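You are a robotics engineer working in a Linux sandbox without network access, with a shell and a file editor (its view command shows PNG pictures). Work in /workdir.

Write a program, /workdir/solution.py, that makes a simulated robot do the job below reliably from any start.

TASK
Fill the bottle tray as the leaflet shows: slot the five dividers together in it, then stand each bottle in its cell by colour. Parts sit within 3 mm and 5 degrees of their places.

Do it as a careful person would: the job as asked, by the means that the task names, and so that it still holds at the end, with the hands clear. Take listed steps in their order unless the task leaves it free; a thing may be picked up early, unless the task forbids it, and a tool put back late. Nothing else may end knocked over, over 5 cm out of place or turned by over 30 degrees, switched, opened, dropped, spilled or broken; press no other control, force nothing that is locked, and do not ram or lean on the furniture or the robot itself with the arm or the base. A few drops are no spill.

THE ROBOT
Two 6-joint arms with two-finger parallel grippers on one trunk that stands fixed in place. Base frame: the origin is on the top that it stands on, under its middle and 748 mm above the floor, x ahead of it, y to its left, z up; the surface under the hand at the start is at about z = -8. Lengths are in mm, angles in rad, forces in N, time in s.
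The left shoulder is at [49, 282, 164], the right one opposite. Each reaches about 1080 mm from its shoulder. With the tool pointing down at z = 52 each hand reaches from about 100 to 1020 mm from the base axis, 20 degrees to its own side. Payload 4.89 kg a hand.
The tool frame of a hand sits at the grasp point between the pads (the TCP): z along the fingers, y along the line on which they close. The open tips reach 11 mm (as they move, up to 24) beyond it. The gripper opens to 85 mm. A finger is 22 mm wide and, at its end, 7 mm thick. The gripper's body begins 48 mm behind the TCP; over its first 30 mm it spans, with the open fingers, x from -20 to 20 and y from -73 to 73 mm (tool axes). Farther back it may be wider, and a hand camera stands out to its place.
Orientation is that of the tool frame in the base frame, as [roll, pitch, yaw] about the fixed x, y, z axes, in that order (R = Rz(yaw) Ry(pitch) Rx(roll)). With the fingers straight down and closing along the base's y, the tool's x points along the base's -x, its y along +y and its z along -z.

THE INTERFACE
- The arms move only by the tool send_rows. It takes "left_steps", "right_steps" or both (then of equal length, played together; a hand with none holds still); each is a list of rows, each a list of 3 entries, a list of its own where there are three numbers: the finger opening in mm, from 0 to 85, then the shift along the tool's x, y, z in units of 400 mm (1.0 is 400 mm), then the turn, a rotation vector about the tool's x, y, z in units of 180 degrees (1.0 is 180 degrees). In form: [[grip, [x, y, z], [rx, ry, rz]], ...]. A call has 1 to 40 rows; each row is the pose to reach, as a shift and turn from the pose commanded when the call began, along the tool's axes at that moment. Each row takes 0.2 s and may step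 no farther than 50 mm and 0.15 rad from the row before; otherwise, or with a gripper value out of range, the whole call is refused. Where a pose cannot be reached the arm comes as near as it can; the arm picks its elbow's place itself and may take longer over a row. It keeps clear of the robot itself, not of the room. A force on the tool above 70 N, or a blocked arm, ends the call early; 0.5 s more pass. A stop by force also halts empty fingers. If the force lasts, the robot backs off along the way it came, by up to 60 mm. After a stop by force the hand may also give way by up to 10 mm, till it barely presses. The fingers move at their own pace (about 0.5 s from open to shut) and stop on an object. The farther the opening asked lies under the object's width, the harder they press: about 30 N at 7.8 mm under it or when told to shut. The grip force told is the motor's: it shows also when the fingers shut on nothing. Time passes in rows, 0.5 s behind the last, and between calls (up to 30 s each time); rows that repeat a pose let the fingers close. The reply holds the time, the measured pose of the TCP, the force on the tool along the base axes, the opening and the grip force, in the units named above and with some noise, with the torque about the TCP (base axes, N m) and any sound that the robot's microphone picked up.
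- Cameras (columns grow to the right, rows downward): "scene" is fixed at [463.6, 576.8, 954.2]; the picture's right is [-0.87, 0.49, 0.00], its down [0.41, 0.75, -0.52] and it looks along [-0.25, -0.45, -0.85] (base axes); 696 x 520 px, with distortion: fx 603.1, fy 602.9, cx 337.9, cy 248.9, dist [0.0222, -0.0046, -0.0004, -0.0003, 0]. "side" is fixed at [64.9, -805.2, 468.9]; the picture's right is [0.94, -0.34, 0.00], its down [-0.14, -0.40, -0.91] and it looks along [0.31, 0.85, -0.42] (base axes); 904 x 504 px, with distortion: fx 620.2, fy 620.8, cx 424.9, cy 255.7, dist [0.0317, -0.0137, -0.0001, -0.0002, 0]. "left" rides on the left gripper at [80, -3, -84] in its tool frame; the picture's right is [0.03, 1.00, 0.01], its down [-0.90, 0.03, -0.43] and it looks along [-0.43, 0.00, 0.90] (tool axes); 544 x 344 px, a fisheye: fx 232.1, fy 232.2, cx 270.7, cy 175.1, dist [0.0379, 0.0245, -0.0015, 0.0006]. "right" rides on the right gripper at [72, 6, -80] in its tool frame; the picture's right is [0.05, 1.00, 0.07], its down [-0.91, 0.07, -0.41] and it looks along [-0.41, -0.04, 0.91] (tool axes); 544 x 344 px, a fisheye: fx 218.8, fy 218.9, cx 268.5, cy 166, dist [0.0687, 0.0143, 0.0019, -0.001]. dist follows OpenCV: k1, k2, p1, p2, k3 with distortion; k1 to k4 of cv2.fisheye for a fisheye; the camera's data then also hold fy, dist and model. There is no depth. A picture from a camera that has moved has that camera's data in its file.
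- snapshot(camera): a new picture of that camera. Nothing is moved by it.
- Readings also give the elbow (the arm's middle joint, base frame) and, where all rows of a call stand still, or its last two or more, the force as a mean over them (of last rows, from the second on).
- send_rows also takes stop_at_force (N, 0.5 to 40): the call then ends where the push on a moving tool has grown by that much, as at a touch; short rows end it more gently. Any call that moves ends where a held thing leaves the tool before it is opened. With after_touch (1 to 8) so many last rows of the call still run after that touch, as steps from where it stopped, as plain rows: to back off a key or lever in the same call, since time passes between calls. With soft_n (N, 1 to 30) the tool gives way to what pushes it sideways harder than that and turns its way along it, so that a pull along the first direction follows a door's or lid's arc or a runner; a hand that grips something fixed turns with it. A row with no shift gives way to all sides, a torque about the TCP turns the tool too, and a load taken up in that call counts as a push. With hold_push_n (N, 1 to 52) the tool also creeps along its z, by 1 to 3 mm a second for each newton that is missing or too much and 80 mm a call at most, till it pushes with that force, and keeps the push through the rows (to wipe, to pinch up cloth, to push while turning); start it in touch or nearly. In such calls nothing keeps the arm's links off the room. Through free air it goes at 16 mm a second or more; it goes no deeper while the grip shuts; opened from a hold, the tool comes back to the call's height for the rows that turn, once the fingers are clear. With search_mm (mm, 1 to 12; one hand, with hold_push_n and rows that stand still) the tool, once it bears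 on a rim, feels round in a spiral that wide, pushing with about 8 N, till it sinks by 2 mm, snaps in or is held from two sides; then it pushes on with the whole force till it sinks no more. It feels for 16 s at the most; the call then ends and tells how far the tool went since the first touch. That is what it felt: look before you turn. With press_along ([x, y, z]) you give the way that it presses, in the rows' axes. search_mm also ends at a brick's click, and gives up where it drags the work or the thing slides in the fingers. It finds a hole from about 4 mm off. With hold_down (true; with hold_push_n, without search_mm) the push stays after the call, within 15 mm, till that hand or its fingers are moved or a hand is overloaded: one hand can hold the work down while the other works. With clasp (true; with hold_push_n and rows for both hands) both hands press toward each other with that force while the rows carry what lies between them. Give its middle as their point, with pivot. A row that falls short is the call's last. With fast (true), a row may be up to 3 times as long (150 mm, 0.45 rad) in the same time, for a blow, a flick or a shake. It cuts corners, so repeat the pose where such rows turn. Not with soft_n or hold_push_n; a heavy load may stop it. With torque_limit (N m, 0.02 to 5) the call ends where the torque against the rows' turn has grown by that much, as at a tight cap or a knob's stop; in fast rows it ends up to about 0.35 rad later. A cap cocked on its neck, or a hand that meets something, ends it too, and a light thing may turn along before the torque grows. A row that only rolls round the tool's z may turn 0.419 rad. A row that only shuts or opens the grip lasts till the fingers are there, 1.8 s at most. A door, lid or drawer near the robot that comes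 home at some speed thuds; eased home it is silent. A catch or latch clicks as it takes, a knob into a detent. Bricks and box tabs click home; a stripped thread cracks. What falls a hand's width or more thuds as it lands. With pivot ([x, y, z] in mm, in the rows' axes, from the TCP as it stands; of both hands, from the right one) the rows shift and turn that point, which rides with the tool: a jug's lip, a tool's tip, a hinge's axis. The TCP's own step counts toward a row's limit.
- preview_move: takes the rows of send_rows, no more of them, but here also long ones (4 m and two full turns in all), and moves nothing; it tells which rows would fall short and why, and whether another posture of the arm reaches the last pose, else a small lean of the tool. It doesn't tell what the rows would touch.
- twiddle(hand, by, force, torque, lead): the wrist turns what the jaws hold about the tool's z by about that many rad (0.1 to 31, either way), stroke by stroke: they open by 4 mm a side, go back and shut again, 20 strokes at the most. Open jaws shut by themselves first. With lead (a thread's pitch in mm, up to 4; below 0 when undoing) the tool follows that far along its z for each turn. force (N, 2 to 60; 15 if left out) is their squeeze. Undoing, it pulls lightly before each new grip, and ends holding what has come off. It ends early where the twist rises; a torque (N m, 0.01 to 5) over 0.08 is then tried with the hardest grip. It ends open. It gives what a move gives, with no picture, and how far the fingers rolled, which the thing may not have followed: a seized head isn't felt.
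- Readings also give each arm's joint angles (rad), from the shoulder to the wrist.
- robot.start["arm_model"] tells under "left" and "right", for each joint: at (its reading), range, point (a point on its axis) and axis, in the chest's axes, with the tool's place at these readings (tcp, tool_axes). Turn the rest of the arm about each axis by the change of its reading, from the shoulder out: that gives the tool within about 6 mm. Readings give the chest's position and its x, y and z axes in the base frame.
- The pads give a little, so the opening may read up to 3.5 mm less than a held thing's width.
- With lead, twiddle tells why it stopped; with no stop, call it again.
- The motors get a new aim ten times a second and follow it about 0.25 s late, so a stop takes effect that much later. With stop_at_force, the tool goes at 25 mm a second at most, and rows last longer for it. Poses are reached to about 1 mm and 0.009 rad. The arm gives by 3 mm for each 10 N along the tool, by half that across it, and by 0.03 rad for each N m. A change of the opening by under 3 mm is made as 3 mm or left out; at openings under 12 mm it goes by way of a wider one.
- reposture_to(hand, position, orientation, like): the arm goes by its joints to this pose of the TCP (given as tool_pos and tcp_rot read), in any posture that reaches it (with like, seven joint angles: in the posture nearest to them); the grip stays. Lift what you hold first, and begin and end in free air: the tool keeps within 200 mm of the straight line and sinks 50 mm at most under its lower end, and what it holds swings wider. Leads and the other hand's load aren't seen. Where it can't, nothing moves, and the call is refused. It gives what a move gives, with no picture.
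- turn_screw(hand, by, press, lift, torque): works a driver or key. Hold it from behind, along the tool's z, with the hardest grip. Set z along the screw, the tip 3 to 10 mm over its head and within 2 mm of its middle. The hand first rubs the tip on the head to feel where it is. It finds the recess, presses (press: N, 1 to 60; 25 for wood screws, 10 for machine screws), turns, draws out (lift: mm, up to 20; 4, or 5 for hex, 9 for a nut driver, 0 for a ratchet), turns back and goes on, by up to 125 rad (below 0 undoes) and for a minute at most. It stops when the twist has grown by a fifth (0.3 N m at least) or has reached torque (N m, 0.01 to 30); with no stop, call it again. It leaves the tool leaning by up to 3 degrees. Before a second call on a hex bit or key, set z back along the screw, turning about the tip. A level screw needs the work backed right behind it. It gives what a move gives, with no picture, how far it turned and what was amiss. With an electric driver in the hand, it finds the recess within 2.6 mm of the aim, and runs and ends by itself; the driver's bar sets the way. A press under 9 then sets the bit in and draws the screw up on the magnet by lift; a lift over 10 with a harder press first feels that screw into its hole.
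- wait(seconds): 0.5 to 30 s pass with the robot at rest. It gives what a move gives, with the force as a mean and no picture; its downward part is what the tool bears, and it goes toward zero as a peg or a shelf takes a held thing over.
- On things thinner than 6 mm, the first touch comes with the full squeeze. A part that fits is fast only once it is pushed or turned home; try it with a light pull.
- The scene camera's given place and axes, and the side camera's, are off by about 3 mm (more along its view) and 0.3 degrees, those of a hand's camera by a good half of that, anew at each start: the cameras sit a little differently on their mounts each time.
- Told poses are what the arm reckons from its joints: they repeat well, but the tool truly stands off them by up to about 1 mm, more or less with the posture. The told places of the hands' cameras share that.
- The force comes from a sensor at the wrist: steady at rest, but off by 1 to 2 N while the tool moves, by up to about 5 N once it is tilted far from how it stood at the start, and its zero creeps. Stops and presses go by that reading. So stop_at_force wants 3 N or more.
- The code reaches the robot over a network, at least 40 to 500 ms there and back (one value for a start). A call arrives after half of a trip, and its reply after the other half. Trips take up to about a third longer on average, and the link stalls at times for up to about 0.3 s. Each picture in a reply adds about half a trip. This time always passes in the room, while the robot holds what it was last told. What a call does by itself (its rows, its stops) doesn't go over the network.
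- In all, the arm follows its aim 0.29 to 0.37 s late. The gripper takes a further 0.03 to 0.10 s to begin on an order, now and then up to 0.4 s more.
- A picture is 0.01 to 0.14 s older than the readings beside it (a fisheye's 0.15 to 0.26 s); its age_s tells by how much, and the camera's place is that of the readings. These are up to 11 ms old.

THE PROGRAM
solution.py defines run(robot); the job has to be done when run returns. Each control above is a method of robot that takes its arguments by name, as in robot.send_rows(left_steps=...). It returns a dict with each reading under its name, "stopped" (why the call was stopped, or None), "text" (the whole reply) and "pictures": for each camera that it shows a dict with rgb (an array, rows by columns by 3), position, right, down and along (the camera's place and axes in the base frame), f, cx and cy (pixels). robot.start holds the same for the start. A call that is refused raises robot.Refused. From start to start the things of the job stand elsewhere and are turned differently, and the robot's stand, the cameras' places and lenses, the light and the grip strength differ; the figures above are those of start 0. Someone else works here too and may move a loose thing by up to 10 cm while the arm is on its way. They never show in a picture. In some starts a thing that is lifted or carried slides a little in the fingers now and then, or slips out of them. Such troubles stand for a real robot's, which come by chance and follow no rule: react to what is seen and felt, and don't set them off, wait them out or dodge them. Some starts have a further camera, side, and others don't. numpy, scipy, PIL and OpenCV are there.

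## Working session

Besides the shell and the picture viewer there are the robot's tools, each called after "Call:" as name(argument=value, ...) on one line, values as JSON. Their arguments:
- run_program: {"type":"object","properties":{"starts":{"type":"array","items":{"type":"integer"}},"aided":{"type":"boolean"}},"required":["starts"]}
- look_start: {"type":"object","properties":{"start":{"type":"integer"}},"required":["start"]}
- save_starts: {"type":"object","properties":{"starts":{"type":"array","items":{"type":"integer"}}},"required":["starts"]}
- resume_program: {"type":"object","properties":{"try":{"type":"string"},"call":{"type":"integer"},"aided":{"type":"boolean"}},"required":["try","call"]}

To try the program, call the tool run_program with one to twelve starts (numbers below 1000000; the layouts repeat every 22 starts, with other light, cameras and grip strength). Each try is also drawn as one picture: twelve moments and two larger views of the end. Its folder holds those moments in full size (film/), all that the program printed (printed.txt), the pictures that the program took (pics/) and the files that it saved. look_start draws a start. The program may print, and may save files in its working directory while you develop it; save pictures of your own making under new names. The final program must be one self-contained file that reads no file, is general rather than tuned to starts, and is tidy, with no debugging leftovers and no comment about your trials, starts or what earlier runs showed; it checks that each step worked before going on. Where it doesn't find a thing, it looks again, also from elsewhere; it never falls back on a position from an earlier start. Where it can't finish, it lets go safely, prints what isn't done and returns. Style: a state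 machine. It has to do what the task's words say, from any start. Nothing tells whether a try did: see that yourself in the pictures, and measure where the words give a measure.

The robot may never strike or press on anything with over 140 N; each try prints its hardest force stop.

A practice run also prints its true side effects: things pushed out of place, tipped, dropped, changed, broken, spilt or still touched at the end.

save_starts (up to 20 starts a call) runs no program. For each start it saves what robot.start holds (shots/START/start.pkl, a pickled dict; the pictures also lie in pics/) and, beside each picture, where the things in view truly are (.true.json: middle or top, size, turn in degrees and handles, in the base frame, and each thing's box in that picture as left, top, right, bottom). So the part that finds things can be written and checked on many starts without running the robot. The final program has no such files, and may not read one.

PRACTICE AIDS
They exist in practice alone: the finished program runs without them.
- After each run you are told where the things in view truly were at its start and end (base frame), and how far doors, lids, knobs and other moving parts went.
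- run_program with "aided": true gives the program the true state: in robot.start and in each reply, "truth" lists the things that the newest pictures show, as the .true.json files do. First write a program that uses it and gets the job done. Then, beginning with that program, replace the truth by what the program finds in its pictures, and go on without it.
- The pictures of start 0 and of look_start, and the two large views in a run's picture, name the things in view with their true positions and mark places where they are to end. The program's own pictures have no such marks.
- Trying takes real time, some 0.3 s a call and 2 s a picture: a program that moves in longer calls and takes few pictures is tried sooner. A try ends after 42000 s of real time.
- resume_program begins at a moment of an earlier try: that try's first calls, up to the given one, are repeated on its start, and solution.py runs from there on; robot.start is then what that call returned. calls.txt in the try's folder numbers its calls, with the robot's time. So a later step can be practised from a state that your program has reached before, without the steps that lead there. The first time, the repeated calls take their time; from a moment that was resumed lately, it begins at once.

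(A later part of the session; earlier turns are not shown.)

```bash
cd /workdir/dev && cat parts/55_fallen.py parts/60_bench.py
```

```text
# ---------------------------------------------------------------------------- finding what has fallen

FALLEN_DOUBT = {"bottle": (2, 2, 3, 0.04, 0.04, 0), "short": (2.5, 2, 2.5, 0.05, 0.03, 0.03), "long": (3, 2, 2, 0.06, 0.015, 0.015)}
BOTTLE_PROFILE = [(19, 0), (20, 32), (20, 65), (12, 81), (12, 104)]


class Sheet:
    """A view as it falls on the table's plane, a pixel to the mm: where edges run, and where a colour shows."""

    def __init__(self, view, area, table, colour):
        self.eye, self.table, self.corner = view.frame[:3, 3], table, area[0] - 120
        xs, ys = np.meshgrid(*(np.arange(low, high + 120) for low, high in zip(self.corner, area[1])))
        points = np.stack([xs, ys, np.full(xs.shape, table)], -1)
        pixels = view.project(points)
        self.shown = cv2.erode(view.shows(points, pixels).astype(np.float32), np.ones((7, 7)), borderValue=0)
        self.image = cv2.GaussianBlur(view.sample(view.rgb, pixels), (0, 0), 0.8)
        slope = (cv2.Scharr(self.image, -1, 1, 0) + 1j * cv2.Scharr(self.image, -1, 0, 1)) / 32
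        doubled = ndimage.gaussian_filter((slope ** 2).sum(-1) / (self.image.max(-1) + 0.3) ** 2, 1.0)
        self.edges = self.shown * doubled / (np.abs(doubled) + 1e-9) * np.tanh(np.sqrt(np.abs(doubled)) / 0.04)
        self.unlike = self.shown * (1 - cv2.blur(likeness(self.image, colour), (5, 5)))

    def spots(self, points):
        """Where points fall on the sheet, as complex numbers."""
        rays = points - self.eye
        flat = self.eye[:2] - self.corner + rays[..., :2] * (self.table - self.eye[2]) / np.minimum(rays[..., 2:], -1)
        return flat[..., 0] + 1j * flat[..., 1]

    @staticmethod
    def read(image, spots):
        return image[tuple(np.clip(part + 0.5, 0, size - 1).astype(int) for part, size in zip((spots.imag, spots.real), image.shape))]

    def straight_edges(self):
        """The rays to both ends of the longest straight edges that have the colour beside them."""
        found = [cv2.createLineSegmentDetector().detect(np.clip(self.image @ mix, 0, 255).astype(np.uint8))[0]
                 for mix in (np.array([50, 50, 50]), np.array([300, 0, -250]))]
        ends = np.vstack([np.zeros((0, 2, 2))] + [lines.reshape(-1, 2, 2) for lines in found if lines is not None]) @ [1, 1j]
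        middles, spans = ends.mean(1), ends[:, 1] - ends[:, 0]
        beside = [self.read(self.shown - self.unlike, middles + side * 4j * spans / np.abs(spans)) for side in (-1, 1)]
        lengths = np.abs(spans) * (np.maximum(*beside) > 0.5)
        ends = ends[np.argsort(-lengths)[:min(90, (lengths > 28).sum())]]
        return unit(np.stack([ends.real + self.corner[0], ends.imag + self.corner[1], 0 * ends.real + self.table], -1) - self.eye)

    def edge_scores(self, starts, ends, count):
        """How well an edge shows between these points, on average over so many samples."""
        starts, ends = self.spots(starts), self.spots(ends)
        samples = starts[..., None] + (ends - starts)[..., None] * (np.arange(count) + 0.5) / count
        return -(self.read(self.edges, samples).mean(-1) * np.exp(-2j * np.angle(ends - starts))).real


def depth_in(things, points):
    """How deep points lie in any of the things; outside them, it is below 0."""
    balls = np.concatenate([points, 0 * points[..., :1]], -1)[..., None, :]
    gaps = [gap_to_box(balls, box) for thing in things if thing.kind != "bottle" for box in thing.boxes()]
    return -np.min(gaps + [gap_to_balls(balls, thing.balls()) for thing in things if thing.kind == "bottle"], axis=0)


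def edges_in_space(sheets, area, table, others):
    """Straight edges that two views agree on and that belong to no known thing: their two ends, the clearest first."""
    found = [np.zeros((0, 2, 3))]
    for (a, rays_a), (b, rays_b) in itertools.combinations([(sheet.eye, sheet.straight_edges()) for sheet in sheets], 2):
        normal_a, normal_b = (unit(np.cross(rays[:, 0], rays[:, 1])) for rays in (rays_a, rays_b))
        i, j = np.nonzero(np.abs(normal_a @ normal_b.T) < 0.985)
        from_a, from_b = (eye + rays * ((normals @ (other - eye))[:, None] / (dot(rays, normals[:, None]) + 1e-9))[..., None]
                          for eye, other, rays, normals in ((a, b, rays_a[i], normal_b[j]), (b, a, rays_b[j], normal_a[i])))
        apart = np.minimum(*(np.linalg.norm(from_a - ends, axis=-1).sum(1) for ends in (from_b, from_b[:, ::-1])))
        within = ((from_a > [*area[0], table - 4]) & (from_a < [*area[1], table + 135])).all(axis=(1, 2))
        found.append(from_a[within & (apart < 0.45 * np.linalg.norm(from_a[:, 0] - from_a[:, 1], axis=1))])
    ends = np.vstack(found)
    ends = ends[np.median(depth_in(others, chain(ends[:, 0], ends[:, 1], 0, 5)[..., :3]), axis=1) < -3]
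    scores = np.mean([sheet.edge_scores(ends[:, 0], ends[:, 1], 8) for sheet in sheets], axis=0)
    order = np.argsort(-scores * np.linalg.norm(ends[:, 0] - ends[:, 1], axis=1) ** 0.3)
    return ends[distinct(order, ends.mean(1), 6, 60)]


def distinct(order, features, apart, most):
    """The first so many indices in the order whose features lie that far apart."""
    kept = []
    for k in order:
        if len(kept) < most and (np.linalg.norm(features[kept] - features[k], axis=-1) > apart).all():
            kept.append(k)
    return kept


def stacked(middles, turns):
    poses = np.tile(np.eye(4), (len(middles), 1, 1))
    poses[:, :3, :3], poses[:, :3, 3] = turns, middles
    return poses


def divider_guesses(size, edges):
    """Poses of a divider's middle that have one of its sides along one of the edges."""
    guesses = [np.zeros((0, 4, 4))]
    for (a, b), (side, other) in itertools.product(edges, ((0, 2), (2, 0))):
        along, spare = unit(b - a), size[side] - np.linalg.norm(b - a)
        across = Rotation.from_rotvec(np.radians(np.arange(0, 360, 8))[:, None] * along).apply(unit(np.cross(along, Z)))
        x, z = np.broadcast_arrays(*((across, along) if side else (along, across)))
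        for shift in (-spare / 2, spare / 2) if spare > -8 else ():
            guesses.append(stacked((a + b) / 2 + shift * along + across * size[other] / 2, np.stack([x, np.cross(z, x), z], -1)))
    return np.vstack(guesses)


def bottle_guesses(sheets, area, table, chance):
    """Poses of a bottle's middle, lying on the table or anyhow above it, with its shoulder on its colour."""
    count = 400000
    lying = np.arange(count) % 3 > 0
    shoulders = np.column_stack([chance.uniform(*area, (count, 2)), table + BOTTLE_RADIUS + ~lying * chance.uniform(0, 100, count)])
    kept = np.flatnonzero(np.mean([sheet.read(sheet.unlike + 0.4 * (1 - sheet.shown), sheet.spots(shoulders)) for sheet in sheets], 0) < 0.3)
    kept = np.resize(kept, 60000 * bool(len(kept)))
    angles = np.column_stack([chance.uniform(0, 2 * np.pi, len(kept)), np.arccos(~lying[kept] * chance.uniform(-1, 1, len(kept)))])
    turns = Rotation.from_euler("ZY", angles).as_matrix() if len(kept) else np.zeros((0, 3, 3))
    return stacked(shoulders[kept] - 14 * turns[..., 2], turns)


def rough_scores(part, poses, sheets):
    """How well the part's outline and colour show, for each of these poses of its middle."""
    half = part.size[::2] / 2
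    if part.kind == "bottle":
        outline = np.array(BOTTLE_PROFILE + [(-x, z) for x, z in BOTTLE_PROFILE[::-1]]) - [0, half[1]]
        inside = np.array([(0, 8), (-11, 60), (11, 60), (0, 76), (0, 95)]) - [0, half[1]]
    else:
        outline = half * [(-1, -1), (1, -1), (1, 1), (-1, 1)]
        inside = np.sign(outline) * (half - 9)
    weights = np.linalg.norm(outline - np.roll(outline, -1, 0), axis=1) ** 0.5
    middles, ups = poses[:, None, :3, 3], poses[:, None, :3, 2]
    total = 0
    for sheet in sheets:
        sides = unit(np.cross(ups, middles - sheet.eye)) if part.kind == "bottle" else poses[:, None, :3, 0]
        corners, inner = (middles + flat[:, :1] * sides + flat[:, 1:] * ups for flat in (outline, inside))
        total = total + sheet.edge_scores(corners, np.roll(corners, -1, 1), 24 // len(outline)) @ weights / weights.sum()
        total = total - 0.6 * sheet.read(sheet.unlike, sheet.spots(inner)).mean(1)
    return total / len(sheets)


def clearest(views, area, table):
    """The five views that show the area in most detail."""
    points = np.array([(x, y, table) for x, y in itertools.product(*np.linspace(*area, 6).T)])
    detail = lambda view: np.mean(view.shows(points) * view.lens["f"] / np.linalg.norm(points - view.frame[:3, 3], axis=1))
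    return sorted(views, key=lambda view: -detail(view) * (1 if view.hand else 0.7))[:5]


def find_fallen(part, views, area, table, others):
    """Fits of the part in whatever way it may lie in the area, the best first."""
    chance = np.random.default_rng(0)
    views = clearest(views, area, table)
    sheets = [Sheet(view, area, table, part.colour or "card") for view in views]
    centre = Z * part.size[2] / 2
    if part.kind == "bottle":
        poses, core = bottle_guesses(sheets, area, table, chance), np.outer([-34, -12, 12, 40], Z)
    else:
        poses = divider_guesses(part.size, edges_in_space(sheets, area, table, others))
        core = part.size * list(itertools.product((-0.45, -0.15, 0.15, 0.45), [0], (-0.42, 0, 0.42)))

    def ranked(poses, most):
        """The best of the poses that are clear of the table and of the known things."""
        points = carried(poses, np.pad(core, ((0, 0), (0, 1))))[..., :3]
        sunk = np.maximum(depth_in(others, points), table - points[..., 2] - 4) + 12 * (part.kind == "bottle")
        clear = ((sunk > -1.5).mean(1) < 0.4) & (sunk.max(1) < 5)
        poses, points = poses[clear], points[clear]
        order = np.argsort(-rough_scores(part, poses, sheets))[:600]
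        marks = points[:, [0, -1]] if part.kind == "bottle" else np.stack([points.min(1), points.max(1)], 1)
        return poses[distinct(order, marks.reshape(-1, 6), 10, most)]

    poses = ranked(poses, 40)
    for scale in np.geomspace(5, 0.8, 9) if len(poses) else ():
        steps = scale * chance.normal(size=(40, 6)) * (np.arange(40) > 0)[:, None]
        turns = steps[:, 3:] * 1.5 / [part.size[2], part.size.max(), part.size.max()]
        trials = poses[:, None] @ stacked(0.7 * steps[:, :3], Rotation.from_rotvec(turns).as_matrix())
        scores = rough_scores(part, trials.reshape(-1, 4, 4), sheets).reshape(len(poses), -1)
        poses = trials[np.arange(len(poses)), scores.argmax(1)]
    pivots = [centre] + [Z * 36] * (part.kind == "bottle")
    turns = [np.eye(4)] + [pose(pivot, X * np.pi) @ pose(-pivot) for pivot in pivots]
    guesses = [Thing(part.kind, at @ pose(-centre) @ turn, part.colour) for at in ranked(poses, 6) for turn in turns]
    guesses += [guess for guess in find_standing(part.kind, views, area, table)
                if guess.colour == part.colour and len(ranked(guess.at[None] @ pose(centre), 1))][:3]
    fits = [Fit(guess, views, others, FALLEN_DOUBT[part.kind], centre, reach=7) for guess in guesses]
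    return sorted((fit for fit in fits if len(ranked(fit.thing.at[None] @ pose(centre), 1))), key=lambda fit: -fit.merit)


# ---------------------------------------------------------------------------- what is where

STOCK = {("short", None): len(GROOVES), ("long", None): 1, **{("bottle", colour): len(CELL_ROWS) for colour in COLOURS}}
RESTING_DOUBT = {"bottle": (2, 2, 0, 0, 0, 0), "short": (3, 1.5, 0, 0, 0, 0.02), "long": (4, 1.5, 0, 0, 0, 0.015)}
MOST_RETAKES = 3
TILTED_DOUBT = {"bottle": (0.7, 3, 2, 0.04, 0.01, 0), "short": (1.5, 1, 1.5, 0.015, 0.02, 0.015), "long": (2, 1, 1.5, 0.015, 0.01, 0.01)}


def area_round(point, reach):
    return point[:2] - reach, point[:2] + reach


def tiles(area):
    """Overlapping pieces of an area, each small enough to search for a fallen part."""
    counts = np.ceil((area[1] - area[0] - 120) / 401).astype(int)
    step = (area[1] - area[0] - 120) / counts
    return [(area[0] + step * index, area[0] + step * index + step + 120) for index in np.ndindex(*counts)]


class Place:
    """Where a part belongs, in the tray's frame, and the part that has been put there."""

    def __init__(self, kind, at, colour=None):
        self.wants = Thing(kind, at, colour)
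        self.part, self.retakes = None, 0


class Bench:
    """What is known of the things: the tray with its places, the loose parts and the fixtures."""

    def __init__(self, cameras):
        self.mounts = {camera: np.zeros(6) for camera in cameras}
        self.table = -5.0
        self.tray = self.rack = self.leaflet = None
        self.stock, self.loose = dict(STOCK), []
        self.places = [Place("long", pose(Z * TRAY_FLOOR))]
        self.places += [Place("short", pose((x, 0, TRAY_FLOOR), Z * np.pi / 2)) for x in GROOVES]

    def things(self):
        placed = [place.part for place in self.places]
        return [thing for thing in [self.tray, self.rack, self.leaflet] + placed + self.loose if thing]

    def goal(self, place):
        return self.tray.at @ place.wants.at

    def knows_cells(self):
        return any(place.wants.colour for place in self.places)

    def missing(self, kind, colour):
        return self.stock[kind, colour] - sum((thing.kind, thing.colour) == (kind, colour) for thing in self.things())

    def complete(self):
        return bool(self.tray) and self.knows_cells() and not any(self.missing(*sort) for sort in STOCK)

    def write_off(self):
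        """Goes on without the parts that cannot be found."""
        self.stock = {sort: count - self.missing(*sort) for sort, count in self.stock.items()}

    def rests(self, part):
        """Whether a loose part stands as it was set out: a bottle on the table, a divider in the rack."""
        foot = self.table + RACK_FLOOR * (part.kind != "bottle")
        return part.tilt < 0.06 and abs(part.at[2, 3] - foot) < 4 and not self.tray.covers(part.middle)

    def sits_in(self, part, place):
        """Whether a part has entered a place, even if it is not yet right in it."""
        off = inverse(self.goal(place)) @ part.at
        square = part.kind == "bottle" or abs(off[1, 0]) < 0.1
        return square and part.tilt < 0.25 and np.hypot(*off[:2, 3]) < 6 and off[2, 3] < 40

    def due(self):
        """The parts for the leaflet's first open step, each with its possible places; fallen ones go first, then the back row."""
        steps = [[place for place in step if not place.part] for step in (self.places[:1], self.places[1:5], self.places[5:])]
        choices = []
        for part in self.loose:
            places = [place for place in next(filter(None, steps), []) if place.wants.name == part.name]
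            if places:
                choices.append((part, [place for place in places if self.sits_in(part, place)] or places))
        return sorted(choices, key=lambda choice: (self.rests(choice[0]), self.places.index(choice[1][0]) // 5))

    def fill(self, place, part):
        place.part, part.at = part, self.goal(place)

    def doubt(self, part):
        """Forgets a fallen part that may have been touched, so that it is looked for anew."""
        if part in self.loose and not self.rests(part):
            self.loose.remove(part)

    def put_tray(self, at):
        """Takes the tray, which is alike from both sides, with its front as it was or toward the robot."""
        front = yaw_of(self.tray.at) if self.tray else -np.pi / 2
        self.tray = Thing("tray", at @ pose(turn=Z * np.pi * (abs(wrap(yaw_of(at) - front)) > np.pi / 2)))
        for place in self.places:
            if place.part:
                self.fill(place, place.part)

    def round_tray(self, at, extra=()):
        """The other things, were the tray at this pose."""
        inside = [Thing(p.wants.kind, at @ p.wants.at) for p in self.places if p.part]
        return inside + self.loose + list(extra)

    def track_tray(self, views, area, held=()):
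        """Fits the tray where it was, or else looks for it in the area; tells whether it was seen."""
        at = self.tray and self.tray.at
        for _ in range(2):
            if at is not None:
                tray = Thing("tray", raised(at, self.table - at[2, 3]))
                if Fit(tray, views, self.round_tray(tray.at, held), (2, 2, 0, 0, 0, 0.015), reach=6).holds(0.6, 30):
                    self.put_tray(tray.at)
                    return True
            at = find_tray(views, area, self.table, lambda guess: self.round_tray(guess, held))
            if at is None:
                break
            if not self.tray:
                self.table = at[2, 3]
        return False

    def match_views(self, views, held):
        """Makes the further views agree with the first on where the tray is."""
        tray = Thing("tray", self.tray.at)
        mounts = {view.camera: view.detach() for view in views[1:]}
        Fit(tray, views, self.round_tray(tray.at, held), (2, 2, 0, 0, 0, 0.01), reach=4.5, mounts=mounts)
        self.put_tray(tray.at)

    def calibrate(self, views):
        """Fits the cameras' mounts and the table's height along with the tray."""
        tray = Thing("tray", self.tray.at)
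        before = {camera: mount.copy() for camera, mount in self.mounts.items()}
        if Fit(tray, views, self.round_tray(tray.at), (2, 2, 3, 0, 0, 0.01), mounts=self.mounts).holds(0.8, 200):
            self.table = tray.at[2, 3]
            self.put_tray(tray.at)
            return True
        for camera, mount in before.items():
            self.mounts[camera][:] = mount
        return False

    def read_leaflet(self, views, area):
        self.leaflet = self.leaflet or find_leaflet(views, area, self.table, self.things())
        colours = self.leaflet and not self.knows_cells() and read_leaflet(self.leaflet, views, self.things())
        if colours:
            cells = itertools.product(CELL_ROWS, CELL_COLUMNS)
            self.places += [Place("bottle", pose((x, y, TRAY_FLOOR)), colour) for (y, x), colour in zip(cells, colours)]

    def refit(self, part, views):
        if part.tilt < 0.06:
            return Fit(part, views, self.things(), RESTING_DOUBT[part.kind], Z * part.size[2], reach=6)
        return Fit(part, views, self.things(), TILTED_DOUBT[part.kind], Z * part.size[2] / 2, reach=6)

    def verify(self, places, views, off_centre):
        """Empties the places whose part is not seen there, or is a bottle too far off centre; tells whether all was well."""
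        self.track_tray(views, area_round(self.tray.middle, 260))
        filled = [place for place in places if place.part and place.retakes < MOST_RETAKES]
        for place in filled:
            part, fit = place.part, self.refit(place.part, views)
            astray = fit.holds() and part.kind == "bottle" and np.hypot(*fit.state[:2]) > off_centre
            if astray or fit.count >= 30 and fit.support < 0.4:
                place.part, place.retakes = None, place.retakes + 1
                self.loose += [part] * bool(astray)
            else:
                part.at = fit.start
        return all(place.part for place in filled)

    def is_free(self, part):
        """Whether a part that stands here would be clear of the tray and of the known parts."""
        if self.tray and self.tray.covers(part.middle, 5):
            return False
        return not any(other.covers(part.middle, 14) or part.covers(other.middle, 14) for other in self.loose)

    def free_spots(self):
        """Spots on the table round the tray, the freest first."""
        spots = np.array([(x, self.tray.middle[1] + y, self.table) for x in range(160, 480, 40) for y in range(-400, 401, 40)])
        return spots[np.argsort(depth_in(self.things(), spots + 20 * Z))][:40]

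    def update(self, views, area, sureness=0.8):
        """Refits the loose parts in the area, forgets those that have gone, and looks whether missing ones stand there."""
        for part in list(self.loose):
            if (part.middle[:2] > area[0]).all() and (part.middle[:2] < area[1]).all():
                fit = self.refit(part, views)
                if not fit.holds(0.5):
                    part.at = fit.start
                    if fit.count >= 40:
                        self.loose.remove(part)
        for kind in RESTING_DOUBT:
            if any(self.missing(*sort) for sort in STOCK if sort[0] == kind):
                guesses = [part for part in find_standing(kind, views, area, self.table) if self.missing(kind, part.colour)]
                fits = [self.refit(part, views) for part in guesses if self.is_free(part)]
                for fit in sorted(fits, key=lambda fit: -fit.support):
                    part = fit.thing
                    if self.missing(kind, part.colour) and self.is_free(part) and self.refit(part, views).holds(sureness, 40):
                        self.loose.append(part)
        self.place_rack()

    def sightings(self, views, area):
        """For each sort of part that is missing, its best fit in the area, however it may lie."""
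        lost = [Thing(kind, np.eye(4), colour) for kind, colour in STOCK if self.missing(kind, colour)]
        return [fit for part in lost for fit in find_fallen(part, views, area, self.table, self.things())[:1]]

    def adopt(self, part):
        """Takes a part as found; a bottle's frame is turned so that its y is level."""
        if part.kind == "bottle":
            part.at = part.at @ pose(turn=Z * np.arctan2(part.at[2, 1], part.at[2, 0]))
        self.loose.append(part)

    def place_rack(self):
        shorts = [part for part in self.loose if part.kind == "short" and self.rests(part)]
        if len(shorts) == len(GROOVES) and np.ptp([part.middle @ shorts[0].at[:3, 0] for part in shorts]) < 12:
            middle = np.mean([part.middle for part in shorts], axis=0)
            self.rack = Thing("rack", pose((*middle[:2], self.table), Z * yaw_of(shorts[0].at)))
```

```bash
cd /workdir/dev && cat parts/70_hands.py parts/75_grips.py
```

```text
# ---------------------------------------------------------------------------- both hands

SAFE_HEIGHT = 365.0
ARM_CLEARANCE = 35.0
HAND_CAMERA = np.array([78.0, 0.0, -82.0])


class Setback(Exception):
    """A step did not go as planned."""


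class NoWay(Setback):
    """A hand cannot get to where it should."""


def other_hand(hand):
    return HANDS[hand == "left"]


def viewpoint(point, bearing, slant, distance):
    """A tool pose whose camera looks at the point from that bearing, slant from the upright, and distance."""
    eye = apply(pose(point, Z * bearing), distance * np.array([np.sin(slant), 0, np.cos(slant)]))
    return tool_down(eye, bearing, 0.35 - slant) @ pose(-HAND_CAMERA)


class Hands(Driver):
    """Moves the arms about among the things and each other, and takes the pictures."""

    def __init__(self, robot, bench):
        super().__init__(robot)
        self.bench = bench
        self.arms = {hand: Arm(hand, robot.start) for hand in HANDS}
        self.load = dict.fromkeys(HANDS)

    def nearest_first(self, point):
        return sorted(HANDS, key=lambda hand: np.linalg.norm(point - self.arms[hand].base))

    def holds(self, hand):
        return bool(self.load[hand]) and self.width(hand) > 1.8

    def balls(self, hand, at=None):
        """The arm with its load, as it stands or at that pose."""
        at = self.at(hand) if at is None else at
        load = [carried(at, self.load[hand].balls())] if self.load[hand] else []
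        return np.vstack([self.arms[hand].balls(at, self.width(hand))] + load)

    def view(self, camera):
        balls = [self.arms[hand].solve(self.at(hand)[None])[2][0][0] if hand == camera
                 else self.arms[hand].balls(self.at(hand), self.width(hand)) for hand in HANDS]
        gripper = (self.at(camera), self.width(camera)) if camera in HANDS else ()
        return View(camera, self.picture(camera), self.bench.mounts[camera], self.bench.table, np.vstack(balls), *gripper)

    def fixed_views(self):
        return [self.view(camera) for camera in self.bench.mounts if camera not in HANDS]

    def space(self, hand, alone=False, opening=None, without=None):
        """The hand's free space as it is, or empty at that opening; alone, the other arm is taken to give way."""
        robot_balls = self.balls(other_hand(hand))[:4 if alone else None]
        things = [thing for thing in self.bench.things() if thing is not without]
        load = self.load[hand].balls() if self.load[hand] and opening is None else None
        opening = max(self.opening[hand], self.width(hand)) if opening is None else opening
        return Space(self.arms[hand], self.at(hand), opening, self.bench.table, things, robot_balls, load)

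    def move(self, hand, way, **options):
        stop = self.follow(hand, way, **options)
        if stop:
            raise Setback(stop)

    def go(self, hand, goal, then=()):
        """Takes the hand to the goal; first the other arm makes room for this way and for the poses to come."""
        way = self.space(hand, alone=True).route(self.aim[hand], goal)
        if way is not None:
            ahead = np.vstack([self.balls(hand, at) for at in [goal, *then]])
            self.make_room(other_hand(hand), ahead, np.vstack([self.balls(hand, at) for at in way[::3]]))
            way = self.space(hand).route(self.aim[hand], goal)
        if way is None or gap_to_balls(ahead, self.balls(other_hand(hand))) < 4:
            raise NoWay("there is no free way")
        self.move(hand, way)

    def make_room(self, hand, ahead, passed):
        """Parks the hand with its arm as clear as it gets of the balls where the other arm will be, or will pass."""
        def clearance(at):
            own = self.balls(hand, at)[4:]
            return sum(weight * min(gap_to_balls(own, balls), ARM_CLEARANCE) for weight, balls in ((0.75, ahead), (0.25, passed)))

        now = clearance(self.at(hand))
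        if now == ARM_CLEARANCE or self.load[hand]:
            return
        arm, space = self.arms[hand], self.space(hand)
        spots = [tool_down((*(arm.base[:2] + radius * np.array([np.cos(heading), arm.side * np.sin(heading)])), height), np.pi)
                 for height in (420, 560) for heading in (0.55, 0.8, 0.3, 1.1, 0.0, -0.4, -0.8) for radius in (355, 280, 480)]
        scores = [clearance(at) if room > 3 else now for at, room in zip(spots, space.room(spots))]
        for k in np.argsort(np.negative(scores), kind="stable")[:8]:
            way = space.route(self.aim[hand], spots[k]) if scores[k] > now else None
            if way is not None:
                self.move(hand, way)
                return

    def try_go(self, hand, goal, then=()):
        try:
            self.go(hand, goal, then)
        except NoWay:
            return False
        return True

    def look_from(self, hand, station):
        """The view from that pose, in a list that is empty if the hand cannot get there."""
        return [self.view(hand)] if self.try_go(hand, station) else []

    def stations(self, hand, point, distance, turn):
        """Poses round a point for the hand to look from, as steep and as near to that distance as it can get."""
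        bearings = np.linspace(-np.pi, np.pi, 12, endpoint=False) + turn
        rings = np.array([[viewpoint(point, bearing, slant, distance + farther) for bearing in bearings]
                          for farther in (0, 90) for slant in (0.42, 0.75)])
        space = self.space(hand, alone=True)
        free = np.array([space.room(ring) > 3 for ring in rings]) & (rings[..., 2, 3] > self.bench.table + 145)
        stations = rings[free.argmax(0), np.arange(len(bearings))][free.any(0)]
        return stations[np.argsort(self.arms[hand].solve(stations)[0][:, 5])]

    def look_round(self, point, distance, count, hand=None, turn=0.0):
        """Views of a point from up to so many sides, by that hand or else by the one that gets farthest round it."""
        choices = [(each, self.stations(each, point, distance, turn)) for each in self.nearest_first(point) if hand in (each, None)]
        hand, stations = max(choices, key=lambda choice: len(choice[1]))
        chosen = np.unique(((np.arange(count) + 0.5) / count * len(stations)).astype(int))[:len(stations)]
        return [view for station in stations[chosen] for view in self.look_from(hand, station)]

    def watch(self, hand, part, poses):
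        """Brings the hand's camera to where it sees the part's face while the other hand is at these poses."""
        busy = np.vstack([self.balls(other_hand(hand), at) for at in poses])
        screen = self.arms[other_hand(hand)].balls(poses[0], 20.0)
        stations = np.array([self.aim[hand]] + [
            viewpoint(part.middle, bearing, slant, distance) for distance in (270, 350) for slant in (0.75, 0.95)
            for bearing in yaw_of(part.at) + np.linspace(0, 2 * np.pi, 12, endpoint=False)])
        eyes = stations[:, :3, :3] @ HAND_CAMERA + stations[:, :3, 3]
        rays = unit(eyes - part.middle)
        facing = np.hypot(*rays[:, :2].T) if part.kind == "bottle" else np.abs(rays @ part.at[:3, 1])
        off_axis = angle_between(-rays, stations[:, :3, 2] - 0.36 * stations[:, :3, 0])
        costs = np.linalg.norm(eyes - part.middle, axis=1) / 100 - 6 * facing + 1.5 * (np.arange(len(eyes)) > 0)
        costs += np.linalg.norm(eyes - self.arms[hand].base, axis=1) / 400
        space = self.space(hand)
        good = (space.room(stations) > 3) & (facing > 0.3) & (off_axis < 0.45)
        good &= (gap_to_balls(chain(eyes, part.middle + 90 * rays, 20, 8), screen) > 0) & (stations[:, 2, 3] > self.bench.table + 145)
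        for k in [k for k in np.argsort(costs) if good[k] and gap_to_balls(self.balls(hand, stations[k]), busy) > 15][:4]:
            way = space.route(self.aim[hand], stations[k]) if k else []
            if way is not None:
                self.move(hand, way)
                return True
        return False


# ---------------------------------------------------------------------------- choosing a grip

PAD = 11.0
APPROACH, LOOK_RISE = 32.0, 23.0
LIFT = {"long": 85.0, "short": 85.0, "bottle": 25.0}
ARRIVAL = {"long": 85.0, "short": 90.0, "bottle": 128.0}
ENTRY = {"long": 62.0, "short": 66.0, "bottle": 80.0}
HANDOVER_COST, MOST_COST = 45.0, 125.0
DRAG = 45.0
MEETINGS = np.array([
    tool_down((x, y, z), yaw, lean) @ pose(turn=X * roll) for x, y, z, yaw, lean, roll in
    itertools.product((340, 420, 260), (0, 90, -90), (250, 330), (0, 0.5, -0.5), (0, 0.4, -0.4), (0, 0.35, -0.35))])


class Grip:
    """How a hand holds a part.

    frame lies between the pads and has the tool's axes; it is given in the part's frame. The openings
    are those to take and to leave the part with, and give is how much shallower the fingers may hold it.
    """

    def __init__(self, frame, width, openings, give, cost):
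        self.point, self.width, self.openings, self.give, self.cost = frame[:3, 3], width, openings, give, cost
        self.tool = frame @ pose(Z * (PAD - tip_reach(width)))


def face_grip(kind, x, z, lean, cost):
    _, thickness, height = SIZES[kind]
    return Grip(tool_down((x, 0, z), 0, lean), thickness, (16.0, 14.0), min(z, height - z) + 1, cost)


def placing_grips(kind):
    """Grips that leave the part's lower end free to go into the tray, the handiest first."""
    top, leans = SIZES[kind][2], (0, 0.3, -0.3, 0.55, -0.55, 0.8, -0.8)
    if kind == "bottle":
        return [Grip(tool_down(Z * (top - 8), 0, lean), 2 * CAP_RADIUS, (48.0, 34.0), 4, 20 * abs(lean))
                for lean in leans + (1.05, -1.05, 1.3, -1.3)]
    spots, inset = ((20, -20, 32, -32), 12) if kind == "short" else ((0, 48, -48), 8)
    grips = [face_grip(kind, x, top - inset, lean, 20 * abs(lean) + 7 * k) for k, x in enumerate(spots) for lean in leans]
    return sorted(grips, key=lambda grip: grip.cost)


def holding_grips(kind):
    """Grips that serve to hold the part out to the other hand: round a bottle's body, on a divider's faces or edges."""
    length, _, height = SIZES[kind]
    leans = np.linspace(-np.pi, np.pi, 16, endpoint=False)
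    if kind == "bottle":
        grips = [Grip(tool_down(Z * z, 0, lean), 2 * BOTTLE_RADIUS, (60.0, 56.0), 4, 6 * abs(np.cos(lean)) + k)
                 for k, z in enumerate((42, 20)) for lean in leans]
    else:
        corners = itertools.product((length / 2 - 14, 14 - length / 2), (12, height - 12))
        grips = [face_grip(kind, x, z, lean, 0) for x, z in corners for lean in leans]
        spots = (28, -28, 0) if kind == "short" else (48, -48, 0, 96, -96)
        grips += [Grip(pose((x, 0, height / 2), X * side * np.pi / 2) @ pose(turn=Y * lean), height, (height + 15, height + 15),
                       PAD, 4 + k + 25 * abs(lean)) for k, x in enumerate(spots) for side in (-1, 1) for lean in (0, 0.35, -0.35)]

    def clear_of_palm(grip):
        balls = tool_balls(grip.width)
        palm = carried(grip.tool, balls[balls[:, 2] < -65])
        return (depth_in([Thing(kind, np.eye(4))], palm[:, :3]) + palm[:, 3]).max() < -12

    return list(filter(clear_of_palm, grips))


def spins(kind):
    """The turns about its upright that leave a part as it is."""
    count = 16 if kind == "bottle" else 2
    return np.array([pose(turn=Z * 2 * np.pi * k / count) for k in range(count)])


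def backed(at, by):
    """Tool poses drawn back in the plane of the pads: upward where that is upright, else along the fingers."""
    closing, pointing, back = at[..., :3, 1], at[..., :3, 2], at.copy()
    back[..., :3, 3] += by * unit(Z - closing * closing[..., 2:] - 2 * np.abs(closing[..., 2:]) * pointing)
    return back


def lookout(pick):
    """From where a hand looks at the part before it takes it."""
    return raised(backed(pick, APPROACH), LOOK_RISE)


def tightness(room):
    """The cost of having so little room; it is infinite where there is none."""
    return np.where(room > -2, 0.6 * np.maximum(10 - room, 0) + 30 * (room < 0.5), np.inf)


class Move:
    """One hand's plan to take a part, maybe from a giver's move, and to put it in its place or else to hand it on.

    spin turns the grip round the part where it is taken, and end_spin where it is put; end_spin is None to hand it on.
    """

    def __init__(self, hand, part, place, grip, spin, end_spin, cost):
        self.hand, self.part, self.place, self.grip = hand, part, place, grip
        self.spin, self.end_spin, self.cost = spin, end_spin, cost
        self.giver, self.tries, self.watched, self.entry = None, 0, False, ENTRY[part.kind]

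    @property
    def pick(self):
        return self.part.at @ self.spin @ self.grip.tool

    @property
    def engaged(self):
        """Whether the part has to stay in its place while it is put right: a short divider would draw the long one out."""
        return self.entry < ENTRY[self.part.kind]


class Planner:
    """Chooses how to bring one part to one place; failures are the hands and poses at which taking has gone wrong."""

    def __init__(self, hands, part, place, failures):
        self.hands, self.part, self.place, self.failures = hands, part, place, failures
        self.bench, self.spins = hands.bench, spins(part.kind)

    def shunning(self, hand, picks):
        costs = np.zeros(len(picks))
        for at in (at for failed_hand, at in self.failures if failed_hand == hand):
            apart = inverse(at) @ picks
            costs += (np.linalg.norm(apart[:, :3, 3], axis=1) < 45) * (6 + 14 * (np.linalg.norm(turn_of(apart), axis=1) < 0.6))
        return costs

    def pick_costs(self, hand, grip):
        """For each spin, the cost of taking the part where it is."""
        picks = self.part.at @ self.spins @ grip.tool
        space = self.hands.space(hand, True, grip.openings[0], self.part)
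        way = [backed(picks, grip.give), backed(picks, APPROACH), raised(picks, LIFT[self.part.kind] + 30)]
        wishes = [space.room(picks), self.hands.space(hand, True, 85.0, self.part).room(lookout(picks))]
        costs = tightness(np.min([space.room(poses) for poses in way], axis=0)) + self.shunning(hand, picks)
        return costs + sum(np.minimum(tightness(room), 15) for room in wishes) / 3

    def put_costs(self, hand, grip):
        """For each spin, the cost of putting the part in its place."""
        puts = self.bench.goal(self.place) @ self.spins @ grip.tool
        space = self.hands.space(hand, True, grip.openings[1], self.part)
        return tightness(np.min([space.room(raised(puts, share * ARRIVAL[self.part.kind])) for share in (0, 0.5, 1)], axis=0))

    def ways_to_put(self, hand):
        """The grips with which the hand can put the part in its place: cost, grip and best spin."""
        costs = ((grip, self.put_costs(hand, grip)) for grip in placing_grips(self.part.kind))
        return [(grip.cost + cost.min(), grip, self.spins[cost.argmin()]) for grip, cost in costs if cost.min() < np.inf]

    def direct_move(self):
        """The handiest move by which one hand brings the part to the place, or None."""
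        part, goal, best = self.part, self.bench.goal(self.place), None
        engaged = self.bench.sits_in(part, self.place)
        for grip, (rank, hand) in itertools.product(placing_grips(part.kind), enumerate(self.hands.nearest_first(part.middle))):
            if best and best.cost < grip.cost + 14 * rank + 3:
                continue
            rolls = [self.hands.arms[hand].solve(at @ self.spins @ grip.tool)[0][:, 5] for at in (part.at, goal)]
            total = grip.cost + 14 * rank + np.add.outer(self.pick_costs(hand, grip), self.put_costs(hand, grip))
            total += (40 if engaged else 0.4) * np.abs(np.subtract.outer(*rolls)) + 0.2 * np.add.outer(*np.abs(rolls))
            first, last = np.unravel_index(total.argmin(), total.shape)
            if total.min() < (best.cost if best else np.inf):
                best = Move(hand, part, self.place, grip, self.spins[first], self.spins[last], total.min())
        if best and engaged:
            best.entry = max(part.at[2, 3] - goal[2, 3], 0) + 2
        return best

    def first_move(self):
        """The handiest move that brings the part to the place, or on its way there; or None."""
        best = self.direct_move()
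        if best and (best.engaged or best.cost < HANDOVER_COST + 5):
            return best
        placers = [hand for hand in HANDS if self.ways_to_put(hand)]
        for hand, grip in itertools.product(HANDS if placers else (), holding_grips(self.part.kind) + placing_grips(self.part.kind)):
            total = grip.cost + HANDOVER_COST * (1 if other_hand(hand) in placers else 1.6) + self.pick_costs(hand, grip)
            if total.min() < (best.cost if best else np.inf):
                best = Move(hand, self.part, self.place, grip, self.spins[total.argmin()], None, total.min())
        return best

    def handover(self, held):
        """The pose at which the move that holds the part offers it, and the other hand's move; or None."""
        taker, load = other_hand(held.hand), self.hands.load[held.hand]
        ways = self.ways_to_put(taker) + [(2 * HANDOVER_COST + grip.cost, grip, None) for grip in holding_grips(load.kind)]
        fingers = np.vstack([tool_balls(held.grip.width), tool_balls(held.grip.openings[1])])
        for (cost, grip, end_spin), spin in itertools.product(sorted(ways, key=lambda way: way[0]), self.spins):
            taken = load.at @ spin @ grip.tool
            if 0.9 < angle_between(taken[:3, 2], Z) < 2.4 and gap_to_balls(carried(taken, tool_balls(grip.openings[0])), fingers) > 14:
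                offer = self.meeting(held.hand, taken, grip)
                if offer is not None:
                    move = Move(taker, self.part, self.place, grip, spin, end_spin, cost)
                    move.giver = held
                    return offer, move
        return None

    def meeting(self, giver, taken, grip):
        """A pose for the giver at which both tools point down and toward each other; taken is the taker's pose in its frame."""
        hands, taker = self.hands, other_hand(giver)
        down, across = unit(Z + taken[:3, 2]), unit(Z - taken[:3, 2]) * hands.arms[taker].side
        between = stacked([hands.load[giver].middle], np.stack([np.cross(across, down), across, down], -1))
        offers = raised(MEETINGS, self.bench.table) @ inverse(between)
        offers = offers[hands.space(giver, True).room(offers) > 12]
        for way in (lambda at: at, lookout):
            offers = offers[hands.space(taker, True, 85.0).room(way(offers @ taken)) > 12]
        for offer in offers[self.shunning(taker, offers @ taken) == 0][:40]:
            pick, giving = offer @ taken, hands.arms[giver].balls(offer, hands.width(giver))
            way = [(pick, grip.openings[0]), (backed(pick, APPROACH), grip.openings[0]), (lookout(pick), 85.0)]
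            if min(gap_to_balls(hands.arms[taker].balls(*step), giving) for step in way) > 12:
                return offer
        return None

    def drag(self):
        """A hand, its pose with the shut fingertips on the part, and a shift toward free room; or None."""
        part, hands = self.part, self.hands
        others = [thing for thing in self.bench.things() if thing is not part]
        shifts = DRAG * spins("bottle")[:, :3, 0]
        ways = part.balls()[:, :3] + np.linspace(0.25, 1, 4)[:, None, None, None] * shifts[:, None]
        freedom = np.minimum(-depth_in(others, ways), 60).mean(axis=(0, 2)) - 0.1 * np.abs(ways[..., 0] - 320).mean(axis=(0, 2))
        slope = (Z - part.at[:3, 1] * part.at[2, 1]) * (part.kind != "bottle")
        for shift, hand, up in itertools.product(shifts[np.argsort(-freedom)[:6]], hands.nearest_first(part.middle), (25, 0)):
            point = part.middle + Z * part.size[1] / 2 + up * slope
            poses = np.array([tool_down(point, yaw, lean) @ pose(-Z * FINGER_REACH) for lean in (0, 0.5, -0.5) for yaw in np.arange(8) * np.pi / 4])
            space = hands.space(hand, True, 0.0, part)
            free = np.min([space.room(pose(by) @ poses) for by in (0 * Z, shift, 70 * Z)], axis=0) > 0
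            if free.any():
                return hand, poses[free.argmax()], shift
        return None
```

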